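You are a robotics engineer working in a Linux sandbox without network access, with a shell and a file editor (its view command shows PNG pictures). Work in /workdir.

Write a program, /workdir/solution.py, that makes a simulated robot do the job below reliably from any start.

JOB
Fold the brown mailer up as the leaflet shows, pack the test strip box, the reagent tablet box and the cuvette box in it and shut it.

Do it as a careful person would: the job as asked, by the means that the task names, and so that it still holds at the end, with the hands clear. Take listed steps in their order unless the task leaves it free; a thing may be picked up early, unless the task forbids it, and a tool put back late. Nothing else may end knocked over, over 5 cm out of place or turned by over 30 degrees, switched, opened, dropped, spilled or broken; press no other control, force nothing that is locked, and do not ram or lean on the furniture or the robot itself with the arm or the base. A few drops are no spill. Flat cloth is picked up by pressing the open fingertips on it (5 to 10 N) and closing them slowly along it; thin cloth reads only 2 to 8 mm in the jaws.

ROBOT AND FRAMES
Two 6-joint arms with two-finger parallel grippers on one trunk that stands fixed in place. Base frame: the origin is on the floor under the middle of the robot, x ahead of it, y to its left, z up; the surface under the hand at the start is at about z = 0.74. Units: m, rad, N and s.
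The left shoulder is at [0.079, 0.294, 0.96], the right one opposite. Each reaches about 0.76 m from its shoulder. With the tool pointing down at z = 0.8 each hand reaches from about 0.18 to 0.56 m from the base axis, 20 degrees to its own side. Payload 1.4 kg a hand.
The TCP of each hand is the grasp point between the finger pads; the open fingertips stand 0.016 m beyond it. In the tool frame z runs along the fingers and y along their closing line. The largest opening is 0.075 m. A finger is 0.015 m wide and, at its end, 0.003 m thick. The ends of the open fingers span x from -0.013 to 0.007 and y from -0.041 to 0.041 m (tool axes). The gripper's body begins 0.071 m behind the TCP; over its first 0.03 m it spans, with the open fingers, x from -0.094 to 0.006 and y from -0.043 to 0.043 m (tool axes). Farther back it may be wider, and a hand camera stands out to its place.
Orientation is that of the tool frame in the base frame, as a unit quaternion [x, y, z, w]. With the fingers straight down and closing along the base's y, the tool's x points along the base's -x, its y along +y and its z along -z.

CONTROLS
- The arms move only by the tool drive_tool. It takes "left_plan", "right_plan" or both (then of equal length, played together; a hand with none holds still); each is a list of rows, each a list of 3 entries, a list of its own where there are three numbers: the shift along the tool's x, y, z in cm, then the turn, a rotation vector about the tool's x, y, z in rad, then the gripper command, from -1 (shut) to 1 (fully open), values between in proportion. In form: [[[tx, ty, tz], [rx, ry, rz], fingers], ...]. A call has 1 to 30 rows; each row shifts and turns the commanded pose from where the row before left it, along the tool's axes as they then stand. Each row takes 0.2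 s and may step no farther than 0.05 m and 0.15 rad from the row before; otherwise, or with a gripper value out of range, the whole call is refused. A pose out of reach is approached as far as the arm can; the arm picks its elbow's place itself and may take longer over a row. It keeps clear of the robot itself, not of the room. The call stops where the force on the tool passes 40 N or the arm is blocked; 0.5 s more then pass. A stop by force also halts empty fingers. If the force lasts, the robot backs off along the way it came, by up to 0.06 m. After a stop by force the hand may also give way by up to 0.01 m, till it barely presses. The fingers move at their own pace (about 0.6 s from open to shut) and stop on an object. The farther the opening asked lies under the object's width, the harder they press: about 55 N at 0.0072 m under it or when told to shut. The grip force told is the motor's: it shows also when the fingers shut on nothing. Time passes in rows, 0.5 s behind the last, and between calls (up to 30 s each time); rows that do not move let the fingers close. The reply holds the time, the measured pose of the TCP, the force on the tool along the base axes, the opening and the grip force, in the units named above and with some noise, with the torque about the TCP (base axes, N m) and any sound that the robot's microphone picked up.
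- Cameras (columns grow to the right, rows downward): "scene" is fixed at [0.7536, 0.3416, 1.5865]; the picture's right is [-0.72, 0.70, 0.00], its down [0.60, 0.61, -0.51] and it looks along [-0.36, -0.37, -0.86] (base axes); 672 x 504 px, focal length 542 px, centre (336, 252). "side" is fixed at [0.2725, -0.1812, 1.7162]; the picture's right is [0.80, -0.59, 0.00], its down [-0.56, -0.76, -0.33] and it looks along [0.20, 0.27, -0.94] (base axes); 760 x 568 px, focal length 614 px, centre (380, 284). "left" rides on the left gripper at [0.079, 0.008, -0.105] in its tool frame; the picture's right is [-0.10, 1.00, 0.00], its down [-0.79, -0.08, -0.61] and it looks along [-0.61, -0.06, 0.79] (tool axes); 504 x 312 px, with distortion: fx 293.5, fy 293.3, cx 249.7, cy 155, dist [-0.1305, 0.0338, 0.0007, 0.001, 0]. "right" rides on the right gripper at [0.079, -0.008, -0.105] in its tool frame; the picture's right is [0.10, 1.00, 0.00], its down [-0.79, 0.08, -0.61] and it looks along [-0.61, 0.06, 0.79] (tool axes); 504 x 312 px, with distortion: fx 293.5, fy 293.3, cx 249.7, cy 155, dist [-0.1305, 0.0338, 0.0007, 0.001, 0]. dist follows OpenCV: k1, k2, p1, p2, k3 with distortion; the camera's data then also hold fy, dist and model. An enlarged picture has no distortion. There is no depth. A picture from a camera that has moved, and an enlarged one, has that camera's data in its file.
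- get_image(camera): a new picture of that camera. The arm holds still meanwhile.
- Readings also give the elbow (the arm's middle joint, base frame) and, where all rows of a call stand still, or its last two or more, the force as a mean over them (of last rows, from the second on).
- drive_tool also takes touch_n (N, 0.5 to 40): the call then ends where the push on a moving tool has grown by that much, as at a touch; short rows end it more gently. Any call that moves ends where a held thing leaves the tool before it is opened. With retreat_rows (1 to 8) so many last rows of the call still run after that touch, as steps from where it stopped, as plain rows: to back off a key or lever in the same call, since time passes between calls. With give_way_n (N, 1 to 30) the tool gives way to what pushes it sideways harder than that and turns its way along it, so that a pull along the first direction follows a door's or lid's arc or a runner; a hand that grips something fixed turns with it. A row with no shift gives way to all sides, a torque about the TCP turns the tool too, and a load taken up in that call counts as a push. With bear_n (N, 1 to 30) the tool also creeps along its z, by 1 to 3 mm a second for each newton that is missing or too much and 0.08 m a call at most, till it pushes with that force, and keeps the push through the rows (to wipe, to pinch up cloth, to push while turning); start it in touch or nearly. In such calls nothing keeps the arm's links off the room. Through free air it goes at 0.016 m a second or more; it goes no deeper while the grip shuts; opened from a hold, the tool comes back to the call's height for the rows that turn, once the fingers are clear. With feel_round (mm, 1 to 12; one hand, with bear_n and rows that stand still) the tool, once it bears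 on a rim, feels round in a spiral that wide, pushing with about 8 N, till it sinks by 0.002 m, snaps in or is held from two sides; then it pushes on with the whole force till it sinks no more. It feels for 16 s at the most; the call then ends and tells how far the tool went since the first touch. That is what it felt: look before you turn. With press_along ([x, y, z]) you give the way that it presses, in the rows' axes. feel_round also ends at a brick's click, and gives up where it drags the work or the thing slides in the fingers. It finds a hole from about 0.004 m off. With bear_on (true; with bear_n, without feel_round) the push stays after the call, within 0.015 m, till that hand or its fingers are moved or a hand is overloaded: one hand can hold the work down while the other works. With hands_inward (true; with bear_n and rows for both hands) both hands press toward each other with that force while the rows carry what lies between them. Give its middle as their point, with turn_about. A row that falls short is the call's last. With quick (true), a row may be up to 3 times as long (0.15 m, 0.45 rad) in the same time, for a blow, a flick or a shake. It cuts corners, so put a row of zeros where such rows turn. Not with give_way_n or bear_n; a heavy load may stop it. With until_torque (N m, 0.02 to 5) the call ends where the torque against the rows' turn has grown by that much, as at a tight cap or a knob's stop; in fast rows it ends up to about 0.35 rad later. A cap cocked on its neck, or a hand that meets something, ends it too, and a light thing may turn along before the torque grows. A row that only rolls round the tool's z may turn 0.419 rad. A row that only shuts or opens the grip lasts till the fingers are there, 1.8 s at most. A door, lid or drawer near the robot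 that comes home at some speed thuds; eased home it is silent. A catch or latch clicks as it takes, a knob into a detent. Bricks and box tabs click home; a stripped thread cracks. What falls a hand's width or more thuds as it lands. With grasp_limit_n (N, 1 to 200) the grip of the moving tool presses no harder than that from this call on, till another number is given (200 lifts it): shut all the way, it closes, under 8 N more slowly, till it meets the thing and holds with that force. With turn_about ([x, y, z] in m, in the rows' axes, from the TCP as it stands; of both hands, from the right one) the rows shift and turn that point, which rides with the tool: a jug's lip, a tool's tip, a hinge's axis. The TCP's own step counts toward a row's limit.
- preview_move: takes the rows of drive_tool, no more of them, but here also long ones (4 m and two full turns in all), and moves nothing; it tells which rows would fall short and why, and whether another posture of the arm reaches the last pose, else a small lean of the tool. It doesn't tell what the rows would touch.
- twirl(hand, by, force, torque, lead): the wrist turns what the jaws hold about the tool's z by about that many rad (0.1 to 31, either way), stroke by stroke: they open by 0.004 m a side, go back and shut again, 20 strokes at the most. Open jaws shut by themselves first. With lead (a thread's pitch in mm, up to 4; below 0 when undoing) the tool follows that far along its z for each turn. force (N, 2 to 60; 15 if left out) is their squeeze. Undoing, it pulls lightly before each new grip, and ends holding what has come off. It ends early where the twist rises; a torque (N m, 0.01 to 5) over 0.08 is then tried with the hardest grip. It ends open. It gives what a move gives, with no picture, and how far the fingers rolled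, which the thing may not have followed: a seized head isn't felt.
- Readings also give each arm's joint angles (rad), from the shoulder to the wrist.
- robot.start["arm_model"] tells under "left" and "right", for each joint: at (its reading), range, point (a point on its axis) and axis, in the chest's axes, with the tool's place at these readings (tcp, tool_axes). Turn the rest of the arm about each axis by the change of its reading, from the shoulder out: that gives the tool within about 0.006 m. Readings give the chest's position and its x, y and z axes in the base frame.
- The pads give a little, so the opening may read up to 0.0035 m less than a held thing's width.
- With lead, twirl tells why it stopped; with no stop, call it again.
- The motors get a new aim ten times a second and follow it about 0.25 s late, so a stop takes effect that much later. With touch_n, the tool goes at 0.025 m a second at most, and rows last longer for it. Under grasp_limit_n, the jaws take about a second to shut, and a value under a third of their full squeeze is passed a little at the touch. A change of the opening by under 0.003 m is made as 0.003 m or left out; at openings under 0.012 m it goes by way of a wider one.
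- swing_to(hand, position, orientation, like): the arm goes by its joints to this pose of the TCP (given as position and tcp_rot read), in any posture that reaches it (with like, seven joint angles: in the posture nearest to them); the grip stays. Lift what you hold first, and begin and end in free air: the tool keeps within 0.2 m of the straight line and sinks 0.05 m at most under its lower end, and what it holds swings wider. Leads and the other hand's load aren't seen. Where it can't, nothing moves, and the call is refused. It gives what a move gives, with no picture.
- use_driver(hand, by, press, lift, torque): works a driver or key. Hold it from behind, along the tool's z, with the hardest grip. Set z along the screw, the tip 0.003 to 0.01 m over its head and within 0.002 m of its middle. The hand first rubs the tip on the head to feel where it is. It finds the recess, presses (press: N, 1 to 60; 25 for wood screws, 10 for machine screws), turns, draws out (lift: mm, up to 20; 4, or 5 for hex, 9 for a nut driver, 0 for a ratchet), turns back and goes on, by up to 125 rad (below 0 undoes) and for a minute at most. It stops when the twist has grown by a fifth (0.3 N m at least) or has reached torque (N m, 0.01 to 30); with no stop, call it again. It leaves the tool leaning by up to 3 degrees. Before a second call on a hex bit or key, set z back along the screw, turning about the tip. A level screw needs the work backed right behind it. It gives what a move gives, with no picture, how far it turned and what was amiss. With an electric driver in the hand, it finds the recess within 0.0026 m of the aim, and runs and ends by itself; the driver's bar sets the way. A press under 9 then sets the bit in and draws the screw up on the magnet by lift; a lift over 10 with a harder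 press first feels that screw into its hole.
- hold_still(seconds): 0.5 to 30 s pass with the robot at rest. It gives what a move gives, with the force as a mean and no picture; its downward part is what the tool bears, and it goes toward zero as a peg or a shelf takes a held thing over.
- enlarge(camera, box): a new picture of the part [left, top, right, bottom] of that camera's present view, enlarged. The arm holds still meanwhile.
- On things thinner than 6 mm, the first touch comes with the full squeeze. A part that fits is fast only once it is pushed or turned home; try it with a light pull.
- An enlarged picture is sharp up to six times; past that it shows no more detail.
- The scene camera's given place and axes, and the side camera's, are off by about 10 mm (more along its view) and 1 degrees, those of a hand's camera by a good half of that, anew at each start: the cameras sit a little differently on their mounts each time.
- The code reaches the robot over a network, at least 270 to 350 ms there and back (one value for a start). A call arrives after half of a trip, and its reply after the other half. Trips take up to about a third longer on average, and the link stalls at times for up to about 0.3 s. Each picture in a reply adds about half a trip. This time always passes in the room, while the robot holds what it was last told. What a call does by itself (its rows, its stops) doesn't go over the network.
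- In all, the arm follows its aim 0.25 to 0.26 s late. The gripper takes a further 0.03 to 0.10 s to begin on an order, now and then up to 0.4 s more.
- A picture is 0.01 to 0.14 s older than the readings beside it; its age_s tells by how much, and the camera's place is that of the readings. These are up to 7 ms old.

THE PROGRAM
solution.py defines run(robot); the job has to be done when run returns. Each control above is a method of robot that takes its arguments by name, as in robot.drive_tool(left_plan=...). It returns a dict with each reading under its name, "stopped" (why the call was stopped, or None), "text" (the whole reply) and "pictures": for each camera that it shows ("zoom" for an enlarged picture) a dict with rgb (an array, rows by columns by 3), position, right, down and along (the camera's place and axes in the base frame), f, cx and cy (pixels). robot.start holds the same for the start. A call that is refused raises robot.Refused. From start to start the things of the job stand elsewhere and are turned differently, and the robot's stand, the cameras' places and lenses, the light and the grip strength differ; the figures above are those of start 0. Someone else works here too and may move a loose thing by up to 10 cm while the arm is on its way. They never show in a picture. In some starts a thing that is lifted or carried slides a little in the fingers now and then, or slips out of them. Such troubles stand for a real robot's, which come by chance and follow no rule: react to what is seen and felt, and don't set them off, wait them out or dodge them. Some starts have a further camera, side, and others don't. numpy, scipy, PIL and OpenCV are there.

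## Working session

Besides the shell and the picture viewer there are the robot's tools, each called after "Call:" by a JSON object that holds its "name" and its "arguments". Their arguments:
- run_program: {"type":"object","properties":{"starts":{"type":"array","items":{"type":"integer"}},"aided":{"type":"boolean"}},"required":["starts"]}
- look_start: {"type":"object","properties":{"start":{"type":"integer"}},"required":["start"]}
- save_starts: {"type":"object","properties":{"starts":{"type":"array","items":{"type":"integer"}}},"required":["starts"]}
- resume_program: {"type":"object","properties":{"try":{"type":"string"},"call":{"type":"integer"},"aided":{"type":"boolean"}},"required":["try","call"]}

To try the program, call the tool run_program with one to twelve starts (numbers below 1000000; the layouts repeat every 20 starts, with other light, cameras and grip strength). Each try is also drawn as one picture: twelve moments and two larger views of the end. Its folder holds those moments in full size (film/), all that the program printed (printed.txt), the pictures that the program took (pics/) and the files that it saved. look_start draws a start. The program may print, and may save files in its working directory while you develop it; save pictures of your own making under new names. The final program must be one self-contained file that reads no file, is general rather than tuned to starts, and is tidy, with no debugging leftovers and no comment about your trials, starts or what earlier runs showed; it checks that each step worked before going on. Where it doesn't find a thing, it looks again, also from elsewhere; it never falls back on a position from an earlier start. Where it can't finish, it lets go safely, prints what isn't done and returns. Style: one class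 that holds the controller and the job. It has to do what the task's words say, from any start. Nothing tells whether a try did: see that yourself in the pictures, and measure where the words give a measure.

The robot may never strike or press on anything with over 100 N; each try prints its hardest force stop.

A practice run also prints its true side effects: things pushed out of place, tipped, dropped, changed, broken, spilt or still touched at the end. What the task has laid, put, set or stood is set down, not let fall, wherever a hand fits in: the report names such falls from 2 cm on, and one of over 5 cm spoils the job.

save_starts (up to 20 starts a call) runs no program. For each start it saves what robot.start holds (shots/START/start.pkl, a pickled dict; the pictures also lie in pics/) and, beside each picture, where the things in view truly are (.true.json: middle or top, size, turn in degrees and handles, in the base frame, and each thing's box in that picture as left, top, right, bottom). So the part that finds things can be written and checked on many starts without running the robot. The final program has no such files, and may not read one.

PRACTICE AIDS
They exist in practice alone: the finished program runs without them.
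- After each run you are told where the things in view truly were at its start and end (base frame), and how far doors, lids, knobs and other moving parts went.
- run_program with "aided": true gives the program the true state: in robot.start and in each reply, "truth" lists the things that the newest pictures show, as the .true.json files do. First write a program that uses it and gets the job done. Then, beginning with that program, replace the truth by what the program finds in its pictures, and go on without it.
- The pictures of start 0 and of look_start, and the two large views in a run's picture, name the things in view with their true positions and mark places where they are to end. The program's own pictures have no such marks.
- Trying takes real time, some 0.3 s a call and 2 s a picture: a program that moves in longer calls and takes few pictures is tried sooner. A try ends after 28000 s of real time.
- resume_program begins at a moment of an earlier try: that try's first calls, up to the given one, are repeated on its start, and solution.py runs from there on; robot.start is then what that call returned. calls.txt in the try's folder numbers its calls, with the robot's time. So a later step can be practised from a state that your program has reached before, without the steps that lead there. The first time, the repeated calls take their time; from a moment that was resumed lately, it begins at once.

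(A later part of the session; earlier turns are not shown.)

Call:
{"name": "run_program", "arguments": {"starts": [120,121,122,123,124,125,126,127,128,129,130,131], "aided": false}}

```text
start 120: the program ran to its end; ended at 1169 s after 634 calls; force stops 1, the hardest at 42 N; side effects: none; picture: runs/084_start120/film.png
truly, at the start (base frame, m): brown mailer middle [0.381, 0.035, 0.741], turned -109.0 degrees; test strip box middle [0.588, 0.28, 0.748], turned 170.0 degrees; brown mailer inside top [0.385, 0.033, 0.743], turned -109.0 degrees; reagent tablet box middle [0.62, 0.202, 0.749], turned 89.0 degrees; cuvette box middle [0.45, -0.307, 0.748], turned -36.0 degrees; brown mailer right wall top middle [0.329, -0.12, 0.741], turned to 0.0 degrees (shut 90.0, open 0.0); brown mailer right outer wall middle [0.34, -0.088, 0.741], turned to -0.0 degrees (shut 90.0, open 0.0); brown mailer right inner wall middle [0.318, -0.151, 0.741], turned to 0.0 degrees (shut 90.0, open 0.0); brown mailer right front ear middle [0.264, -0.051, 0.741], turned to -0.0 degrees (shut 90.0, open 0.0); brown mailer left front ear middle [0.34, 0.174, 0.741], turned to -0.0 degrees (shut 90.0, open 0.0); brown mailer right back ear middle [0.422, -0.104, 0.741], turned to 0.0 degrees (shut 90.0, open 0.0); brown mailer front wall middle [0.301, 0.061, 0.741], turned to 0.0 degrees (shut 90.0, open 0.0); brown mailer left outer wall middle [0.422, 0.157, 0.741], turned to -0.0 degrees (shut 90.0, open 0.0); brown mailer left wall top middle [0.432, 0.189, 0.741], turned to 0.0 degrees (shut 90.0, open 0.0); brown mailer left inner wall middle [0.443, 0.221, 0.741], turned to 0.0 degrees (shut 90.0, open 0.0); brown mailer back wall middle [0.461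, 0.008, 0.741], turned to -0.0 degrees (shut 90.0, open 0.0)
truly, at the end (base frame, m): brown mailer middle [0.39, 0.003, 0.741], turned -91.0 degrees; test strip box middle [0.394, 0.058, 0.751], turned 87.0 degrees; brown mailer inside top [0.394, 0.003, 0.743], turned -91.0 degrees; reagent tablet box middle [0.394, 0.002, 0.752], turned 88.0 degrees; cuvette box middle [0.389, -0.053, 0.751], turned -93.0 degrees; brown mailer left wall top middle [0.392, 0.099, 0.803], turned to 80.3 degrees (shut 90.0, open 0.0); brown mailer right wall top middle [0.388, -0.092, 0.803], turned to 80.7 degrees (shut 90.0, open 0.0); brown mailer left front ear middle [0.361, 0.099, 0.771], turned to 89.5 degrees (shut 90.0, open 0.0); brown mailer left outer wall middle [0.392, 0.102, 0.772], turned to 89.6 degrees (shut 90.0, open 0.0); brown mailer right front ear middle [0.357, -0.091, 0.771], turned to 89.5 degrees (shut 90.0, open 0.0); brown mailer left inner wall middle [0.392, 0.095, 0.774], turned to 98.9 degrees (shut 90.0, open 0.0); brown mailer right outer wall middle [0.388, -0.095, 0.772], turned to 89.6 degrees (shut 90.0, open 0.0); brown mailer left lid wing middle [0.392, 0.09, 0.778], turned to 90.2 degrees (shut 90.0, open 0.0); brown mailer right inner wall middle [0.388, -0.088, 0.774], turned to 98.5 degrees (shut 90.0, open 0.0); brown mailer right lid wing middle [0.389, -0.083, 0.778], turned to 91.6 degrees (shut 90.0, open 0.0); brown mailer left back ear middle [0.421, 0.098, 0.77], turned to 89.5 degrees (shut 90.0, open 0.0)
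truly, parts that move: brown mailer right wall top turns from 90 (shut) to 0 (open) degrees: 0 at the start, 0 to 98.1 on the way, 80.7 at the end; brown mailer right outer wall turns from 90 (shut) to 0 (open) degrees: -0 at the start, -0.1 to 90.4 on the way, 89.6 at the end; brown mailer right inner wall turns from 90 (shut) to 0 (open) degrees: 0 at the start, 0 to 109.4 on the way, 98.5 at the end; brown mailer right front ear turns from 90 (shut) to 0 (open) degrees: -0 at the start, -22.2 to 150.3 on the way, 89.5 at the end; brown mailer left front ear turns from 90 (shut) to 0 (open) degrees: -0 at the start, -22.2 to 151.8 on the way, 89.5 at the end; brown mailer right back ear turns from 90 (shut) to 0 (open) degrees: 0 at the start, -26.9 to 143.7 on the way, 89.5 at the end; brown mailer front wall turns from 90 (shut) to 0 (open) degrees: 0 at the start, 0 to 144.4 on the way, 89.1 at the end; brown mailer left outer wall turns from 90 (shut) to 0 (open) degrees: -0 at the start, -0.1 to 90.4 on the way, 89.6 at the end
Done: find the mailer.
Done: make room for folding.
Done: prise the back wall up.
Done: lift the back wall.
Done: prise the front wall up.
Done: fold the front wall.
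Done: fold the back wall.
Done: fold the left front ear in.
Done: fold the right front ear in.
Done: fold the left back ear in.
Done: fold the right back ear in.
Done: roll the left wall.
Done: roll the right wall.
Done: pack the test strip box.
Done: pack the reagent tablet box.
Done: pack the cuvette box.
Done: fold the flap.
Done: fold the left wing.
Done: fold the right wing.
Done: shut the lid.
The mailer is folded, packed and shut.

start 121: the program ran to its end; ended at 1042 s after 569 calls; force stops 0; side effects: none; picture: runs/084_start121/film.png
truly, at the start (base frame, m): brown mailer middle [0.279, 0.124, 0.741], turned -82.0 degrees; test strip box middle [0.519, 0.338, 0.748], turned 40.0 degrees; brown mailer inside top [0.283, 0.125, 0.743], turned -82.0 degrees; reagent tablet box middle [0.411, 0.412, 0.749], turned 118.0 degrees; cuvette box middle [0.346, -0.202, 0.748], turned -82.0 degrees; brown mailer right outer wall middle [0.297, -0.004, 0.741], turned to -0.0 degrees (shut 90.0, open 0.0); brown mailer right wall top middle [0.302, -0.037, 0.741], turned to 0.0 degrees (shut 90.0, open 0.0); brown mailer right front ear middle [0.214, -0.005, 0.741], turned to -0.0 degrees (shut 90.0, open 0.0); brown mailer right inner wall middle [0.307, -0.07, 0.741], turned to 0.0 degrees (shut 90.0, open 0.0); brown mailer right back ear middle [0.378, 0.019, 0.741], turned to 0.0 degrees (shut 90.0, open 0.0); brown mailer front wall middle [0.195, 0.112, 0.741], turned to -0.0 degrees (shut 90.0, open 0.0); brown mailer left outer wall middle [0.26, 0.252, 0.741], turned to -0.0 degrees (shut 90.0, open 0.0); brown mailer left wall top middle [0.255, 0.285, 0.741], turned to 0.0 degrees (shut 90.0, open 0.0); brown mailer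 back wall middle [0.363, 0.136, 0.741], turned to -0.0 degrees (shut 90.0, open 0.0); brown mailer left back ear middle [0.344, 0.254, 0.741], turned to 0.0 degrees (shut 90.0, open 0.0); brown mailer left inner wall middle [0.251, 0.318, 0.741], turned to 0.0 degrees (shut 90.0, open 0.0)
truly, at the end (base frame, m): brown mailer middle [0.37, 0.009, 0.741], turned -88.0 degrees; test strip box middle [0.374, 0.064, 0.751], turned 90.0 degrees; cuvette box middle [0.375, -0.047, 0.751], turned -89.0 degrees; brown mailer left wall top middle [0.368, 0.104, 0.803], turned to 80.6 degrees (shut 90.0, open 0.0); brown mailer right wall top middle [0.373, -0.087, 0.803], turned to 81.6 degrees (shut 90.0, open 0.0); brown mailer left front ear middle [0.337, 0.103, 0.771], turned to 89.5 degrees (shut 90.0, open 0.0); brown mailer right front ear middle [0.342, -0.087, 0.771], turned to 89.5 degrees (shut 90.0, open 0.0); brown mailer left outer wall middle [0.367, 0.107, 0.772], turned to 89.6 degrees (shut 90.0, open 0.0); brown mailer right outer wall middle [0.373, -0.09, 0.772], turned to 89.6 degrees (shut 90.0, open 0.0); brown mailer left inner wall middle [0.368, 0.1, 0.774], turned to 98.7 degrees (shut 90.0, open 0.0); brown mailer left lid wing middle [0.369, 0.095, 0.778], turned to 90.7 degrees (shut 90.0, open 0.0); brown mailer right inner wall middle [0.373, -0.083, 0.774], turned to 97.6 degrees (shut 90.0, open 0.0); brown mailer right lid wing middle [0.373, -0.078, 0.778], turned to 92.0 degrees (shut 90.0, open 0.0); brown mailer left back ear middle [0.397, 0.105, 0.77], turned to 89.5 degrees (shut 90.0, open 0.0); brown mailer lid middle [0.37, 0.009, 0.8], turned to 91.0 degrees (shut 90.0, open 0.0); brown mailer tuck flap middle [0.319, 0.007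, 0.771], turned to 88.6 degrees (shut 90.0, open 0.0)
truly, parts that move: brown mailer right outer wall turns from 90 (shut) to 0 (open) degrees: -0 at the start, -0.1 to 90.4 on the way, 89.6 at the end; brown mailer right wall top turns from 90 (shut) to 0 (open) degrees: 0 at the start, 0 to 98 on the way, 81.6 at the end; brown mailer right front ear turns from 90 (shut) to 0 (open) degrees: -0 at the start, -23 to 153.2 on the way, 89.5 at the end; brown mailer right inner wall turns from 90 (shut) to 0 (open) degrees: 0 at the start, 0 to 109.4 on the way, 97.6 at the end; brown mailer right back ear turns from 90 (shut) to 0 (open) degrees: 0 at the start, -24.8 to 149.9 on the way, 89.5 at the end; brown mailer front wall turns from 90 (shut) to 0 (open) degrees: -0 at the start, -0 to 144.7 on the way, 89.1 at the end; brown mailer left outer wall turns from 90 (shut) to 0 (open) degrees: -0 at the start, -0.4 to 90.4 on the way, 89.6 at the end; brown mailer left wall top turns from 90 (shut) to 0 (open) degrees: 0 at the start, 0 to 95.6 on the way, 80.6 at the end
Done: find the mailer.
Done: make room for folding.
Done: prise the back wall up.
Done: lift the back wall.
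Done: prise the front wall up.
Done: fold the front wall.
Done: fold the back wall.
Done: fold the left front ear in.
Done: fold the right front ear in.
Done: fold the left back ear in.
Done: fold the right back ear in.
Done: roll the left wall.
Done: roll the right wall.
Done: pack the test strip box.
Done: pack the reagent tablet box.
Done: pack the cuvette box.
Done: fold the flap.
Done: fold the left wing.
Done: fold the right wing.
Done: shut the lid.
The mailer is folded, packed and shut.

start 122: the program ran to its end; ended at 1027 s after 555 calls; force stops 1, the hardest at 40 N; side effects: none; picture: runs/084_start122/film.png
truly, at the start (base frame, m): brown mailer middle [0.39, 0.005, 0.741], turned -73.0 degrees; test strip box middle [0.538, 0.283, 0.748], turned 91.0 degrees; brown mailer inside top [0.394, 0.006, 0.743], turned -73.0 degrees; reagent tablet box middle [0.669, 0.327, 0.749], turned -153.0 degrees; cuvette box middle [0.362, -0.331, 0.748], turned -63.0 degrees; brown mailer front wall middle [0.31, -0.02, 0.741], turned to -0.0 degrees (shut 90.0, open 0.0); brown mailer right front ear middle [0.346, -0.133, 0.741], turned to -0.0 degrees (shut 90.0, open 0.0); brown mailer left front ear middle [0.276, 0.094, 0.741], turned to -0.0 degrees (shut 90.0, open 0.0); brown mailer right outer wall middle [0.429, -0.118, 0.741], turned to -0.0 degrees (shut 90.0, open 0.0); brown mailer right wall top middle [0.439, -0.151, 0.741], turned to 0.0 degrees (shut 90.0, open 0.0); brown mailer left outer wall middle [0.352, 0.128, 0.741], turned to -0.0 degrees (shut 90.0, open 0.0); brown mailer right inner wall middle [0.448, -0.183, 0.741], turned to 0.0 degrees (shut 90.0, open 0.0); brown mailer back wall middle [0.471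, 0.03, 0.741], turned to -0.0 degrees (shut 90.0, open 0.0); brown mailer left wall top middle [0.342, 0.16, 0.741], turned to 0.0 degrees (shut 90.0, open 0.0); brown mailer right back ear middle [0.505, -0.084, 0.741], turned to 0.0 degrees (shut 90.0, open 0.0); brown mailer left inner wall middle [0.332, 0.192, 0.741], turned to 0.0 degrees (shut 90.0, open 0.0)
truly, at the end (base frame, m): brown mailer middle [0.401, 0.004, 0.741], turned -85.0 degrees; test strip box middle [0.405, 0.06, 0.751], turned 93.0 degrees; brown mailer inside top [0.405, 0.004, 0.743], turned -85.0 degrees; reagent tablet box middle [0.409, 0.006, 0.752], turned -86.0 degrees; cuvette box middle [0.404, -0.051, 0.751], turned -86.0 degrees; brown mailer left wall top middle [0.394, 0.099, 0.803], turned to 80.7 degrees (shut 90.0, open 0.0); brown mailer right wall top middle [0.409, -0.091, 0.803], turned to 80.6 degrees (shut 90.0, open 0.0); brown mailer left front ear middle [0.363, 0.096, 0.771], turned to 89.5 degrees (shut 90.0, open 0.0); brown mailer left outer wall middle [0.393, 0.102, 0.772], turned to 89.6 degrees (shut 90.0, open 0.0); brown mailer right outer wall middle [0.409, -0.094, 0.772], turned to 89.6 degrees (shut 90.0, open 0.0); brown mailer left inner wall middle [0.394, 0.095, 0.774], turned to 98.6 degrees (shut 90.0, open 0.0); brown mailer left lid wing middle [0.395, 0.09, 0.778], turned to 91.8 degrees (shut 90.0, open 0.0); brown mailer right inner wall middle [0.409, -0.087, 0.774], turned to 98.6 degrees (shut 90.0, open 0.0); brown mailer right lid wing middle [0.409, -0.082, 0.778], turned to 90.9 degrees (shut 90.0, open 0.0); brown mailer left back ear middle [0.423, 0.101, 0.77], turned to 89.5 degrees (shut 90.0, open 0.0); brown mailer right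 back ear middle [0.438, -0.088, 0.77], turned to 89.5 degrees (shut 90.0, open 0.0)
truly, parts that move: brown mailer front wall turns from 90 (shut) to 0 (open) degrees: -0 at the start, -0 to 146.6 on the way, 89.1 at the end; brown mailer right front ear turns from 90 (shut) to 0 (open) degrees: -0 at the start, -27.9 to 154.2 on the way, 89.5 at the end; brown mailer left front ear turns from 90 (shut) to 0 (open) degrees: -0 at the start, -27.9 to 147.6 on the way, 89.5 at the end; brown mailer right outer wall turns from 90 (shut) to 0 (open) degrees: -0 at the start, -0.1 to 90.4 on the way, 89.6 at the end; brown mailer right wall top turns from 90 (shut) to 0 (open) degrees: 0 at the start, 0 to 98.9 on the way, 80.6 at the end; brown mailer left outer wall turns from 90 (shut) to 0 (open) degrees: -0 at the start, -0 to 90.4 on the way, 89.6 at the end; brown mailer right inner wall turns from 90 (shut) to 0 (open) degrees: 0 at the start, 0 to 107.6 on the way, 98.6 at the end; brown mailer back wall turns from 90 (shut) to 0 (open) degrees: -0 at the start, -0 to 148.6 on the way, 91.3 at the end
Done: find the mailer.
Done: make room for folding.
Done: prise the back wall up.
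Done: lift the back wall.
Done: prise the front wall up.
Done: fold the front wall.
Done: fold the back wall.
Done: fold the left front ear in.
Done: fold the right front ear in.
Done: fold the left back ear in.
Done: fold the right back ear in.
Done: roll the left wall.
Done: roll the right wall.
Done: pack the test strip box.
Done: pack the reagent tablet box.
Done: pack the cuvette box.
Done: fold the flap.
Done: fold the left wing.
Done: fold the right wing.
Done: shut the lid.
The mailer is folded, packed and shut.

start 123: the program ran to its end; ended at 1023 s after 571 calls; force stops 0; side effects: none; picture: runs/084_start123/film.png
truly, at the start (base frame, m): brown mailer middle [0.392, 0.032, 0.741], turned -99.0 degrees; test strip box middle [0.428, 0.415, 0.748], turned 83.0 degrees; brown mailer inside top [0.396, 0.031, 0.743], turned -99.0 degrees; reagent tablet box middle [0.361, 0.322, 0.749], turned 73.0 degrees; cuvette box middle [0.469, -0.207, 0.748], turned 155.0 degrees; brown mailer right front ear middle [0.292, -0.072, 0.741], turned to -0.0 degrees (shut 90.0, open 0.0); brown mailer right outer wall middle [0.372, -0.096, 0.741], turned to -0.0 degrees (shut 90.0, open 0.0); brown mailer right wall top middle [0.367, -0.129, 0.741], turned to 0.0 degrees (shut 90.0, open 0.0); brown mailer right inner wall middle [0.362, -0.162, 0.741], turned to 0.0 degrees (shut 90.0, open 0.0); brown mailer left front ear middle [0.329, 0.162, 0.741], turned to -0.0 degrees (shut 90.0, open 0.0); brown mailer front wall middle [0.309, 0.045, 0.741], turned to 0.0 degrees (shut 90.0, open 0.0); brown mailer left inner wall middle [0.423, 0.226, 0.741], turned to 0.0 degrees (shut 90.0, open 0.0); brown mailer right back ear middle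 [0.456, -0.098, 0.741], turned to 0.0 degrees (shut 90.0, open 0.0); brown mailer left wall top middle [0.418, 0.193, 0.741], turned to 0.0 degrees (shut 90.0, open 0.0); brown mailer left outer wall middle [0.412, 0.159, 0.741], turned to -0.0 degrees (shut 90.0, open 0.0); brown mailer back wall middle [0.476, 0.019, 0.741], turned to -0.0 degrees (shut 90.0, open 0.0)
truly, at the end (base frame, m): brown mailer middle [0.394, 0.022, 0.741], turned -91.0 degrees; brown mailer inside top [0.398, 0.022, 0.743], turned -91.0 degrees; reagent tablet box middle [0.397, 0.022, 0.752], turned 88.0 degrees; cuvette box middle [0.396, -0.035, 0.751], turned 87.0 degrees; brown mailer right wall top middle [0.392, -0.073, 0.803], turned to 81.5 degrees (shut 90.0, open 0.0); brown mailer left wall top middle [0.395, 0.118, 0.803], turned to 81.2 degrees (shut 90.0, open 0.0); brown mailer right front ear middle [0.362, -0.072, 0.771], turned to 89.5 degrees (shut 90.0, open 0.0); brown mailer left front ear middle [0.365, 0.118, 0.771], turned to 89.5 degrees (shut 90.0, open 0.0); brown mailer right outer wall middle [0.392, -0.076, 0.772], turned to 89.6 degrees (shut 90.0, open 0.0); brown mailer left outer wall middle [0.396, 0.121, 0.772], turned to 89.6 degrees (shut 90.0, open 0.0); brown mailer right inner wall middle [0.392, -0.069, 0.774], turned to 97.8 degrees (shut 90.0, open 0.0); brown mailer left inner wall middle [0.395, 0.114, 0.774], turned to 98.0 degrees (shut 90.0, open 0.0); brown mailer right lid wing middle [0.393, -0.064, 0.778], turned to 91.7 degrees (shut 90.0, open 0.0); brown mailer left lid wing middle [0.396, 0.109, 0.778], turned to 91.3 degrees (shut 90.0, open 0.0); brown mailer left back ear middle [0.425, 0.117, 0.77], turned to 89.5 degrees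 (shut 90.0, open 0.0); brown mailer lid middle [0.394, 0.022, 0.8], turned to 91.3 degrees (shut 90.0, open 0.0)
truly, parts that move: brown mailer right front ear turns from 90 (shut) to 0 (open) degrees: -0 at the start, -24.5 to 152.9 on the way, 89.5 at the end; brown mailer right outer wall turns from 90 (shut) to 0 (open) degrees: -0 at the start, -0.1 to 90.4 on the way, 89.6 at the end; brown mailer right wall top turns from 90 (shut) to 0 (open) degrees: 0 at the start, 0 to 98 on the way, 81.5 at the end; brown mailer right inner wall turns from 90 (shut) to 0 (open) degrees: 0 at the start, 0 to 109.9 on the way, 97.8 at the end; brown mailer left front ear turns from 90 (shut) to 0 (open) degrees: -0 at the start, -24.5 to 148.1 on the way, 89.5 at the end; brown mailer front wall turns from 90 (shut) to 0 (open) degrees: 0 at the start, 0 to 145.3 on the way, 89.2 at the end; brown mailer left inner wall turns from 90 (shut) to 0 (open) degrees: 0 at the start, 0 to 110 on the way, 98 at the end; brown mailer right back ear turns from 90 (shut) to 0 (open) degrees: 0 at the start, -25 to 150.1 on the way, 89.5 at the end
Done: find the mailer.
Done: make room for folding.
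Done: prise the back wall up.
Done: lift the back wall.
Done: prise the front wall up.
Done: fold the front wall.
Done: fold the back wall.
Done: fold the left front ear in.
Done: fold the right front ear in.
Done: fold the left back ear in.
Done: fold the right back ear in.
Done: roll the left wall.
Done: roll the right wall.
Done: pack the test strip box.
Done: pack the reagent tablet box.
Done: pack the cuvette box.
Done: fold the flap.
Done: fold the left wing.
Done: fold the right wing.
Done: shut the lid.
The mailer is folded, packed and shut.

start 124: the program ran to its end; ended at 1058 s after 582 calls; force stops 1, the hardest at 42 N; side effects: none; picture: runs/084_start124/film.png
truly, at the start (base frame, m): brown mailer middle [0.357, 0.098, 0.741], turned -100.0 degrees; test strip box middle [0.533, 0.332, 0.748], turned -168.0 degrees; brown mailer inside top [0.361, 0.098, 0.743], turned -100.0 degrees; reagent tablet box middle [0.539, 0.43, 0.749], turned -149.0 degrees; cuvette box middle [0.53, -0.212, 0.748], turned 156.0 degrees; brown mailer right front ear middle [0.254, -0.003, 0.741], turned to -0.0 degrees (shut 90.0, open 0.0); brown mailer right wall top middle [0.328, -0.062, 0.741], turned to 0.0 degrees (shut 90.0, open 0.0); brown mailer right outer wall middle [0.334, -0.028, 0.741], turned to -0.0 degrees (shut 90.0, open 0.0); brown mailer right inner wall middle [0.322, -0.094, 0.741], turned to 0.0 degrees (shut 90.0, open 0.0); brown mailer right back ear middle [0.417, -0.033, 0.741], turned to 0.0 degrees (shut 90.0, open 0.0); brown mailer front wall middle [0.274, 0.114, 0.741], turned to 0.0 degrees (shut 90.0, open 0.0); brown mailer left inner wall middle [0.392, 0.291, 0.741], turned to 0.0 degrees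 (shut 90.0, open 0.0); brown mailer left front ear middle [0.297, 0.23, 0.741], turned to -0.0 degrees (shut 90.0, open 0.0); brown mailer left wall top middle [0.386, 0.259, 0.741], turned to 0.0 degrees (shut 90.0, open 0.0); brown mailer left outer wall middle [0.38, 0.225, 0.741], turned to -0.0 degrees (shut 90.0, open 0.0); brown mailer back wall middle [0.44, 0.083, 0.741], turned to -0.0 degrees (shut 90.0, open 0.0)
truly, at the end (base frame, m): brown mailer middle [0.386, 0.006, 0.741], turned -90.0 degrees; test strip box middle [0.392, 0.062, 0.751], turned -92.0 degrees; reagent tablet box middle [0.391, 0.008, 0.752], turned -89.0 degrees; cuvette box middle [0.387, -0.048, 0.751], turned 89.0 degrees; brown mailer left wall top middle [0.386, 0.101, 0.803], turned to 81.2 degrees (shut 90.0, open 0.0); brown mailer right wall top middle [0.386, -0.089, 0.803], turned to 80.6 degrees (shut 90.0, open 0.0); brown mailer left front ear middle [0.355, 0.101, 0.771], turned to 89.5 degrees (shut 90.0, open 0.0); brown mailer right front ear middle [0.356, -0.089, 0.771], turned to 89.5 degrees (shut 90.0, open 0.0); brown mailer left outer wall middle [0.386, 0.105, 0.772], turned to 89.6 degrees (shut 90.0, open 0.0); brown mailer right outer wall middle [0.386, -0.092, 0.772], turned to 89.6 degrees (shut 90.0, open 0.0); brown mailer left inner wall middle [0.386, 0.097, 0.774], turned to 98.1 degrees (shut 90.0, open 0.0); brown mailer right inner wall middle [0.386, -0.085, 0.774], turned to 98.7 degrees (shut 90.0, open 0.0); brown mailer left lid wing middle [0.387, 0.093, 0.778], turned to 91.3 degrees (shut 90.0, open 0.0); brown mailer right lid wing middle [0.387, -0.08, 0.778], turned to 92.7 degrees (shut 90.0, open 0.0); brown mailer left back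 ear middle [0.416, 0.101, 0.77], turned to 89.5 degrees (shut 90.0, open 0.0); brown mailer right back ear middle [0.416, -0.089, 0.77], turned to 89.5 degrees (shut 90.0, open 0.0)
truly, parts that move: brown mailer right front ear turns from 90 (shut) to 0 (open) degrees: -0 at the start, -27.6 to 153 on the way, 89.5 at the end; brown mailer right wall top turns from 90 (shut) to 0 (open) degrees: 0 at the start, 0 to 98.1 on the way, 80.6 at the end; brown mailer right outer wall turns from 90 (shut) to 0 (open) degrees: -0 at the start, -0.1 to 90.4 on the way, 89.6 at the end; brown mailer right inner wall turns from 90 (shut) to 0 (open) degrees: 0 at the start, 0 to 107.7 on the way, 98.7 at the end; brown mailer right back ear turns from 90 (shut) to 0 (open) degrees: 0 at the start, -27.7 to 145.9 on the way, 89.5 at the end; brown mailer front wall turns from 90 (shut) to 0 (open) degrees: 0 at the start, 0 to 146.3 on the way, 89.2 at the end; brown mailer left inner wall turns from 90 (shut) to 0 (open) degrees: 0 at the start, 0 to 109.9 on the way, 98.1 at the end; brown mailer left front ear turns from 90 (shut) to 0 (open) degrees: -0 at the start, -27.6 to 153.9 on the way, 89.5 at the end
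Done: find the mailer.
Done: make room for folding.
Done: prise the back wall up.
Done: lift the back wall.
Done: prise the front wall up.
Done: fold the front wall.
Done: fold the back wall.
Done: fold the left front ear in.
Done: fold the right front ear in.
Done: fold the left back ear in.
Done: fold the right back ear in.
Done: roll the left wall.
Done: roll the right wall.
Done: pack the test strip box.
Done: pack the reagent tablet box.
Done: pack the cuvette box.
Done: fold the flap.
Done: fold the left wing.
Done: fold the right wing.
Done: shut the lid.
The mailer is folded, packed and shut.

start 125: the program ran to its end; ended at 1069 s after 581 calls; force stops 0; side effects: none; picture: runs/084_start125/film.png
truly, at the start (base frame, m): brown mailer middle [0.328, -0.034, 0.741], turned -90.0 degrees; test strip box middle [0.346, 0.345, 0.748], turned 127.0 degrees; brown mailer inside top [0.332, -0.034, 0.743], turned -90.0 degrees; reagent tablet box middle [0.554, 0.22, 0.749], turned 117.0 degrees; cuvette box middle [0.563, -0.28, 0.748], turned -83.0 degrees; brown mailer left inner wall middle [0.328, 0.162, 0.741], turned to 0.0 degrees (shut 90.0, open 0.0); brown mailer left wall top middle [0.328, 0.128, 0.741], turned to 0.0 degrees (shut 90.0, open 0.0); brown mailer left outer wall middle [0.328, 0.095, 0.741], turned to -0.0 degrees (shut 90.0, open 0.0); brown mailer left back ear middle [0.411, 0.084, 0.741], turned to 0.0 degrees (shut 90.0, open 0.0); brown mailer right outer wall middle [0.327, -0.163, 0.741], turned to -0.0 degrees (shut 90.0, open 0.0); brown mailer right front ear middle [0.244, -0.153, 0.741], turned to -0.0 degrees (shut 90.0, open 0.0); brown mailer right wall top middle [0.327, -0.197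, 0.741], turned to 0.0 degrees (shut 90.0, open 0.0); brown mailer left front ear middle [0.245, 0.085, 0.741], turned to -0.0 degrees (shut 90.0, open 0.0); brown mailer front wall middle [0.244, -0.034, 0.741], turned to -0.0 degrees (shut 90.0, open 0.0); brown mailer right back ear middle [0.411, -0.153, 0.741], turned to 0.0 degrees (shut 90.0, open 0.0); brown mailer right inner wall middle [0.327, -0.231, 0.741], turned to 0.0 degrees (shut 90.0, open 0.0)
truly, at the end (base frame, m): brown mailer middle [0.377, 0.001, 0.741], turned -89.0 degrees; test strip box middle [0.378, 0.055, 0.751], turned 90.0 degrees; brown mailer inside top [0.381, 0.001, 0.743], turned -89.0 degrees; reagent tablet box middle [0.38, 0.002, 0.752], turned 89.0 degrees; cuvette box middle [0.379, -0.054, 0.751], turned -90.0 degrees; brown mailer right wall top middle [0.379, -0.094, 0.803], turned to 80.3 degrees (shut 90.0, open 0.0); brown mailer left wall top middle [0.376, 0.096, 0.803], turned to 81.2 degrees (shut 90.0, open 0.0); brown mailer right front ear middle [0.348, -0.094, 0.771], turned to 89.5 degrees (shut 90.0, open 0.0); brown mailer right outer wall middle [0.379, -0.097, 0.772], turned to 89.6 degrees (shut 90.0, open 0.0); brown mailer left front ear middle [0.346, 0.096, 0.771], turned to 89.5 degrees (shut 90.0, open 0.0); brown mailer right inner wall middle [0.379, -0.09, 0.774], turned to 99.0 degrees (shut 90.0, open 0.0); brown mailer left outer wall middle [0.376, 0.1, 0.772], turned to 89.6 degrees (shut 90.0, open 0.0); brown mailer right lid wing middle [0.379, -0.085, 0.778], turned to 92.1 degrees (shut 90.0, open 0.0); brown mailer left inner wall middle [0.376, 0.092, 0.774], turned to 98.0 degrees (shut 90.0, open 0.0); brown mailer left lid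 wing middle [0.377, 0.088, 0.778], turned to 89.4 degrees (shut 90.0, open 0.0); brown mailer right back ear middle [0.408, -0.094, 0.77], turned to 89.5 degrees (shut 90.0, open 0.0)
truly, parts that move: brown mailer left inner wall turns from 90 (shut) to 0 (open) degrees: 0 at the start, -0.1 to 110.3 on the way, 98 at the end; brown mailer left wall top turns from 90 (shut) to 0 (open) degrees: 0 at the start, 0 to 97.8 on the way, 81.2 at the end; brown mailer left outer wall turns from 90 (shut) to 0 (open) degrees: -0 at the start, -0 to 90.4 on the way, 89.6 at the end; brown mailer left back ear turns from 90 (shut) to 0 (open) degrees: 0 at the start, -11.7 to 145.3 on the way, 89.5 at the end; brown mailer right outer wall turns from 90 (shut) to 0 (open) degrees: -0 at the start, -0.1 to 90.4 on the way, 89.6 at the end; brown mailer right front ear turns from 90 (shut) to 0 (open) degrees: -0 at the start, -28 to 146.6 on the way, 89.5 at the end; brown mailer right wall top turns from 90 (shut) to 0 (open) degrees: 0 at the start, 0 to 98.1 on the way, 80.3 at the end; brown mailer left front ear turns from 90 (shut) to 0 (open) degrees: -0 at the start, -28 to 151.1 on the way, 89.5 at the end
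Done: find the mailer.
Done: make room for folding.
Done: prise the back wall up.
Done: lift the back wall.
Done: prise the front wall up.
Done: fold the front wall.
Done: fold the back wall.
Done: fold the left front ear in.
Done: fold the right front ear in.
Done: fold the left back ear in.
Done: fold the right back ear in.
Done: roll the left wall.
Done: roll the right wall.
Done: pack the test strip box.
Done: pack the reagent tablet box.
Done: pack the cuvette box.
Done: fold the flap.
Done: fold the left wing.
Done: fold the right wing.
Done: shut the lid.
The mailer is folded, packed and shut.

start 126: the program ran to its end; ended at 1182 s after 649 calls; force stops 0; side effects: none; picture: runs/084_start126/film.png
truly, at the start (base frame, m): brown mailer middle [0.312, 0.096, 0.741], turned -75.0 degrees; test strip box middle [0.389, 0.403, 0.748], turned 85.0 degrees; brown mailer inside top [0.316, 0.097, 0.743], turned -75.0 degrees; reagent tablet box middle [0.25, 0.408, 0.749], turned -113.0 degrees; cuvette box middle [0.303, -0.199, 0.748], turned 109.0 degrees; brown mailer right front ear middle [0.262, -0.04, 0.741], turned to -0.0 degrees (shut 90.0, open 0.0); brown mailer right outer wall middle [0.345, -0.029, 0.741], turned to -0.0 degrees (shut 90.0, open 0.0); brown mailer left inner wall middle [0.262, 0.285, 0.741], turned to 0.0 degrees (shut 90.0, open 0.0); brown mailer left wall top middle [0.27, 0.253, 0.741], turned to 0.0 degrees (shut 90.0, open 0.0); brown mailer right wall top middle [0.354, -0.062, 0.741], turned to 0.0 degrees (shut 90.0, open 0.0); brown mailer front wall middle [0.231, 0.074, 0.741], turned to 0.0 degrees (shut 90.0, open 0.0); brown mailer left back ear middle [0.362, 0.232, 0.741],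 turned to 0.0 degrees (shut 90.0, open 0.0); brown mailer left outer wall middle [0.279, 0.22, 0.741], turned to -0.0 degrees (shut 90.0, open 0.0); brown mailer right inner wall middle [0.362, -0.094, 0.741], turned to 0.0 degrees (shut 90.0, open 0.0); brown mailer right back ear middle [0.423, 0.002, 0.741], turned to 0.0 degrees (shut 90.0, open 0.0); brown mailer left lid wing middle [0.446, 0.245, 0.741], turned to 0.0 degrees (shut 90.0, open 0.0)
truly, at the end (base frame, m): brown mailer middle [0.382, 0.01, 0.741], turned -88.0 degrees; test strip box middle [0.387, 0.066, 0.751], turned 91.0 degrees; reagent tablet box middle [0.39, 0.013, 0.752], turned -89.0 degrees; cuvette box middle [0.385, -0.043, 0.751], turned 92.0 degrees; brown mailer right wall top middle [0.386, -0.085, 0.803], turned to 81.4 degrees (shut 90.0, open 0.0); brown mailer left wall top middle [0.379, 0.105, 0.803], turned to 80.9 degrees (shut 90.0, open 0.0); brown mailer right front ear middle [0.355, -0.086, 0.771], turned to 89.5 degrees (shut 90.0, open 0.0); brown mailer left front ear middle [0.349, 0.104, 0.771], turned to 89.5 degrees (shut 90.0, open 0.0); brown mailer right outer wall middle [0.386, -0.088, 0.772], turned to 89.6 degrees (shut 90.0, open 0.0); brown mailer left outer wall middle [0.379, 0.109, 0.772], turned to 89.6 degrees (shut 90.0, open 0.0); brown mailer right inner wall middle [0.386, -0.081, 0.774], turned to 97.9 degrees (shut 90.0, open 0.0); brown mailer right lid wing middle [0.386, -0.076, 0.779], turned to 93.3 degrees (shut 90.0, open 0.0); brown mailer left inner wall middle [0.379, 0.101, 0.774], turned to 98.3 degrees (shut 90.0, open 0.0); brown mailer left lid wing middle [0.38, 0.096, 0.779], turned to 92.2 degrees (shut 90.0, open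 0.0); brown mailer left back ear middle [0.409, 0.106, 0.77], turned to 89.5 degrees (shut 90.0, open 0.0); brown mailer lid middle [0.383, 0.01, 0.801], turned to 90.1 degrees (shut 90.0, open 0.0)
truly, parts that move: brown mailer right front ear turns from 90 (shut) to 0 (open) degrees: -0 at the start, -26.6 to 150.9 on the way, 89.5 at the end; brown mailer right outer wall turns from 90 (shut) to 0 (open) degrees: -0 at the start, -0.1 to 90.4 on the way, 89.6 at the end; brown mailer left inner wall turns from 90 (shut) to 0 (open) degrees: 0 at the start, 0 to 110 on the way, 98.3 at the end; brown mailer left wall top turns from 90 (shut) to 0 (open) degrees: 0 at the start, 0 to 97.8 on the way, 80.9 at the end; brown mailer right wall top turns from 90 (shut) to 0 (open) degrees: 0 at the start, 0 to 98 on the way, 81.4 at the end; brown mailer front wall turns from 90 (shut) to 0 (open) degrees: 0 at the start, 0 to 146 on the way, 89.2 at the end; brown mailer left back ear turns from 90 (shut) to 0 (open) degrees: 0 at the start, -10.7 to 145.6 on the way, 89.5 at the end; brown mailer left outer wall turns from 90 (shut) to 0 (open) degrees: -0 at the start, -0.4 to 90.4 on the way, 89.6 at the end
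Done: find the mailer.
Done: make room for folding.
Done: prise the back wall up.
Done: lift the back wall.
Done: prise the front wall up.
Done: fold the front wall.
Done: fold the back wall.
Done: fold the left front ear in.
Done: fold the right front ear in.
Done: fold the left back ear in.
Done: fold the right back ear in.
Done: roll the left wall.
Done: roll the right wall.
Done: pack the test strip box.
Done: pack the reagent tablet box.
Done: pack the cuvette box.
Done: fold the flap.
Done: fold the left wing.
Done: fold the right wing.
Done: shut the lid.
The mailer is folded, packed and shut.

start 127: the program ran to its end; ended at 1057 s after 588 calls; force stops 0; side effects: none; picture: runs/084_start127/film.png
truly, at the start (base frame, m): brown mailer middle [0.445, 0.055, 0.741], turned -111.0 degrees; test strip box middle [0.586, 0.351, 0.748], turned 70.0 degrees; brown mailer inside top [0.449, 0.054, 0.743], turned -111.0 degrees; reagent tablet box middle [0.633, 0.242, 0.749], turned 114.0 degrees; cuvette box middle [0.578, -0.21, 0.748], turned -144.0 degrees; brown mailer right front ear middle [0.325, -0.027, 0.741], turned to -0.0 degrees (shut 90.0, open 0.0); brown mailer right wall top middle [0.388, -0.097, 0.741], turned to 0.0 degrees (shut 90.0, open 0.0); brown mailer right inner wall middle [0.376, -0.128, 0.741], turned to 0.0 degrees (shut 90.0, open 0.0); brown mailer right outer wall middle [0.4, -0.066, 0.741], turned to -0.0 degrees (shut 90.0, open 0.0); brown mailer right back ear middle [0.481, -0.085, 0.741], turned to 0.0 degrees (shut 90.0, open 0.0); brown mailer left front ear middle [0.409, 0.195, 0.741], turned to -0.0 degrees (shut 90.0, open 0.0); brown mailer front wall middle [0.366, 0.085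, 0.741], turned to 0.0 degrees (shut 90.0, open 0.0); brown mailer left outer wall middle [0.491, 0.176, 0.741], turned to -0.0 degrees (shut 90.0, open 0.0); brown mailer back wall middle [0.524, 0.025, 0.741], turned to -0.0 degrees (shut 90.0, open 0.0); brown mailer left wall top middle [0.503, 0.207, 0.741], turned to 0.0 degrees (shut 90.0, open 0.0); brown mailer left inner wall middle [0.514, 0.239, 0.741], turned to 0.0 degrees (shut 90.0, open 0.0)
truly, at the end (base frame, m): brown mailer middle [0.39, 0.016, 0.741], turned -89.0 degrees; test strip box middle [0.394, 0.072, 0.751], turned 89.0 degrees; brown mailer inside top [0.394, 0.016, 0.743], turned -89.0 degrees; reagent tablet box middle [0.395, 0.017, 0.752], turned 90.0 degrees; cuvette box middle [0.392, -0.038, 0.751], turned -89.0 degrees; brown mailer right wall top middle [0.392, -0.079, 0.803], turned to 81.5 degrees (shut 90.0, open 0.0); brown mailer left wall top middle [0.389, 0.112, 0.803], turned to 80.6 degrees (shut 90.0, open 0.0); brown mailer left front ear middle [0.358, 0.111, 0.771], turned to 89.5 degrees (shut 90.0, open 0.0); brown mailer right outer wall middle [0.392, -0.082, 0.772], turned to 89.6 degrees (shut 90.0, open 0.0); brown mailer left outer wall middle [0.389, 0.115, 0.772], turned to 89.6 degrees (shut 90.0, open 0.0); brown mailer right inner wall middle [0.392, -0.075, 0.774], turned to 97.8 degrees (shut 90.0, open 0.0); brown mailer left inner wall middle [0.389, 0.108, 0.774], turned to 98.6 degrees (shut 90.0, open 0.0); brown mailer left lid wing middle [0.39, 0.103, 0.778], turned to 89.8 degrees (shut 90.0, open 0.0); brown mailer right lid wing middle [0.393, -0.07, 0.778], turned to 91.5 degrees (shut 90.0, open 0.0); brown mailer left back ear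 middle [0.418, 0.112, 0.77], turned to 89.5 degrees (shut 90.0, open 0.0); brown mailer right back ear middle [0.421, -0.078, 0.77], turned to 89.5 degrees (shut 90.0, open 0.0)
truly, parts that move: brown mailer right front ear turns from 90 (shut) to 0 (open) degrees: -0 at the start, -23.1 to 152.8 on the way, 89.5 at the end; brown mailer right wall top turns from 90 (shut) to 0 (open) degrees: 0 at the start, 0 to 98.1 on the way, 81.5 at the end; brown mailer right inner wall turns from 90 (shut) to 0 (open) degrees: 0 at the start, 0 to 109.6 on the way, 97.8 at the end; brown mailer right outer wall turns from 90 (shut) to 0 (open) degrees: -0 at the start, -0.1 to 90.4 on the way, 89.6 at the end; brown mailer right back ear turns from 90 (shut) to 0 (open) degrees: 0 at the start, -26.7 to 145.3 on the way, 89.5 at the end; brown mailer left front ear turns from 90 (shut) to 0 (open) degrees: -0 at the start, -23.1 to 151.6 on the way, 89.5 at the end; brown mailer front wall turns from 90 (shut) to 0 (open) degrees: 0 at the start, -0.3 to 144.8 on the way, 89.2 at the end; brown mailer left outer wall turns from 90 (shut) to 0 (open) degrees: -0 at the start, -0.1 to 90.4 on the way, 89.6 at the end
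Done: find the mailer.
Done: make room for folding.
Done: prise the back wall up.
Done: lift the back wall.
Done: prise the front wall up.
Done: fold the front wall.
Done: fold the back wall.
Done: fold the left front ear in.
Done: fold the right front ear in.
Done: fold the left back ear in.
Done: fold the right back ear in.
Done: roll the left wall.
Done: roll the right wall.
Done: pack the test strip box.
Done: pack the reagent tablet box.
Done: pack the cuvette box.
Done: fold the flap.
Done: fold the left wing.
Done: fold the right wing.
Done: shut the lid.
The mailer is folded, packed and shut.

start 128: the program ran to its end; ended at 1155 s after 629 calls; force stops 1, the hardest at 43 N; side effects: none; picture: runs/084_start128/film.png
truly, at the start (base frame, m): brown mailer middle [0.304, 0.031, 0.741], turned -95.0 degrees; test strip box middle [0.247, 0.391, 0.748], turned -85.0 degrees; brown mailer inside top [0.308, 0.031, 0.743], turned -95.0 degrees; reagent tablet box middle [0.548, 0.32, 0.749], turned 169.0 degrees; cuvette box middle [0.213, -0.333, 0.748], turned 149.0 degrees; brown mailer right outer wall middle [0.293, -0.098, 0.741], turned to -0.0 degrees (shut 90.0, open 0.0); brown mailer left inner wall middle [0.322, 0.226, 0.741], turned to 0.0 degrees (shut 90.0, open 0.0); brown mailer right back ear middle [0.377, -0.095, 0.741], turned to 0.0 degrees (shut 90.0, open 0.0); brown mailer right wall top middle [0.29, -0.131, 0.741], turned to 0.0 degrees (shut 90.0, open 0.0); brown mailer left wall top middle [0.319, 0.193, 0.741], turned to 0.0 degrees (shut 90.0, open 0.0); brown mailer right inner wall middle [0.287, -0.164, 0.741], turned to 0.0 degrees (shut 90.0, open 0.0); brown mailer right front ear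 middle [0.211, -0.08, 0.741], turned to -0.0 degrees (shut 90.0, open 0.0); brown mailer left outer wall middle [0.316, 0.159, 0.741], turned to -0.0 degrees (shut 90.0, open 0.0); brown mailer back wall middle [0.389, 0.023, 0.741], turned to -0.0 degrees (shut 90.0, open 0.0); brown mailer left back ear middle [0.398, 0.142, 0.741], turned to 0.0 degrees (shut 90.0, open 0.0); brown mailer right lid wing middle [0.462, -0.093, 0.741], turned to 0.0 degrees (shut 90.0, open 0.0)
truly, at the end (base frame, m): brown mailer middle [0.382, 0.006, 0.741], turned -87.0 degrees; test strip box middle [0.386, 0.061, 0.751], turned -88.0 degrees; brown mailer inside top [0.386, 0.007, 0.743], turned -87.0 degrees; reagent tablet box middle [0.386, 0.006, 0.752], turned 92.0 degrees; cuvette box middle [0.385, -0.049, 0.751], turned 92.0 degrees; brown mailer right wall top middle [0.387, -0.089, 0.803], turned to 80.8 degrees (shut 90.0, open 0.0); brown mailer left wall top middle [0.377, 0.101, 0.803], turned to 80.6 degrees (shut 90.0, open 0.0); brown mailer right front ear middle [0.356, -0.09, 0.771], turned to 89.5 degrees (shut 90.0, open 0.0); brown mailer left front ear middle [0.346, 0.1, 0.771], turned to 89.5 degrees (shut 90.0, open 0.0); brown mailer right outer wall middle [0.387, -0.092, 0.772], turned to 89.6 degrees (shut 90.0, open 0.0); brown mailer left outer wall middle [0.377, 0.105, 0.772], turned to 89.6 degrees (shut 90.0, open 0.0); brown mailer right inner wall middle [0.386, -0.085, 0.774], turned to 98.4 degrees (shut 90.0, open 0.0); brown mailer left inner wall middle [0.377, 0.098, 0.774], turned to 98.7 degrees (shut 90.0, open 0.0); brown mailer right lid wing middle [0.387, -0.08, 0.778], turned to 92.2 degrees (shut 90.0, open 0.0); brown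 mailer left lid wing middle [0.378, 0.093, 0.778], turned to 90.7 degrees (shut 90.0, open 0.0); brown mailer right back ear middle [0.416, -0.087, 0.77], turned to 89.5 degrees (shut 90.0, open 0.0)
truly, parts that move: brown mailer right outer wall turns from 90 (shut) to 0 (open) degrees: -0 at the start, -0.1 to 90.4 on the way, 89.6 at the end; brown mailer left inner wall turns from 90 (shut) to 0 (open) degrees: 0 at the start, 0 to 110.2 on the way, 98.7 at the end; brown mailer right back ear turns from 90 (shut) to 0 (open) degrees: 0 at the start, -27.8 to 146.3 on the way, 89.5 at the end; brown mailer right wall top turns from 90 (shut) to 0 (open) degrees: 0 at the start, 0 to 97.9 on the way, 80.8 at the end; brown mailer left wall top turns from 90 (shut) to 0 (open) degrees: 0 at the start, 0 to 98.3 on the way, 80.6 at the end; brown mailer right inner wall turns from 90 (shut) to 0 (open) degrees: 0 at the start, 0 to 109.6 on the way, 98.4 at the end; brown mailer right front ear turns from 90 (shut) to 0 (open) degrees: -0 at the start, -27 to 151.8 on the way, 89.5 at the end; brown mailer left outer wall turns from 90 (shut) to 0 (open) degrees: -0 at the start, -0.7 to 90.4 on the way, 89.6 at the end
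Done: find the mailer.
Done: make room for folding.
Done: prise the back wall up.
Done: lift the back wall.
Done: prise the front wall up.
Done: fold the front wall.
Done: fold the back wall.
Done: fold the left front ear in.
Done: fold the right front ear in.
Done: fold the left back ear in.
Done: fold the right back ear in.
Done: roll the left wall.
Done: roll the right wall.
Done: pack the test strip box.
Done: pack the reagent tablet box.
Done: pack the cuvette box.
Done: fold the flap.
Done: fold the left wing.
Done: fold the right wing.
Done: shut the lid.
The mailer is folded, packed and shut.

start 129: the program ran to its end; ended at 1102 s after 598 calls; force stops 0; side effects: none; picture: runs/084_start129/film.png
truly, at the start (base frame, m): brown mailer middle [0.273, 0.02, 0.741], turned -97.0 degrees; test strip box middle [0.279, 0.321, 0.748], turned -31.0 degrees; brown mailer inside top [0.277, 0.02, 0.743], turned -97.0 degrees; reagent tablet box middle [0.435, 0.203, 0.749], turned -56.0 degrees; cuvette box middle [0.478, -0.273, 0.748], turned -140.0 degrees; brown mailer right back ear middle [0.341, -0.108, 0.741], turned to 0.0 degrees (shut 90.0, open 0.0); brown mailer right outer wall middle [0.257, -0.108, 0.741], turned to -0.0 degrees (shut 90.0, open 0.0); brown mailer left back ear middle [0.37, 0.128, 0.741], turned to 0.0 degrees (shut 90.0, open 0.0); brown mailer left wall top middle [0.293, 0.182, 0.741], turned to 0.0 degrees (shut 90.0, open 0.0); brown mailer left inner wall middle [0.297, 0.215, 0.741], turned to 0.0 degrees (shut 90.0, open 0.0); brown mailer right wall top middle [0.253, -0.142, 0.741], turned to 0.0 degrees (shut 90.0, open 0.0); brown mailer left outer wall middle [0.289, 0.148, 0.741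], turned to -0.0 degrees (shut 90.0, open 0.0); brown mailer right inner wall middle [0.249, -0.175, 0.741], turned to 0.0 degrees (shut 90.0, open 0.0); brown mailer right lid wing middle [0.426, -0.109, 0.741], turned to 0.0 degrees (shut 90.0, open 0.0); brown mailer back wall middle [0.357, 0.01, 0.741], turned to -0.0 degrees (shut 90.0, open 0.0); brown mailer left lid wing middle [0.453, 0.108, 0.741], turned to 0.0 degrees (shut 90.0, open 0.0)
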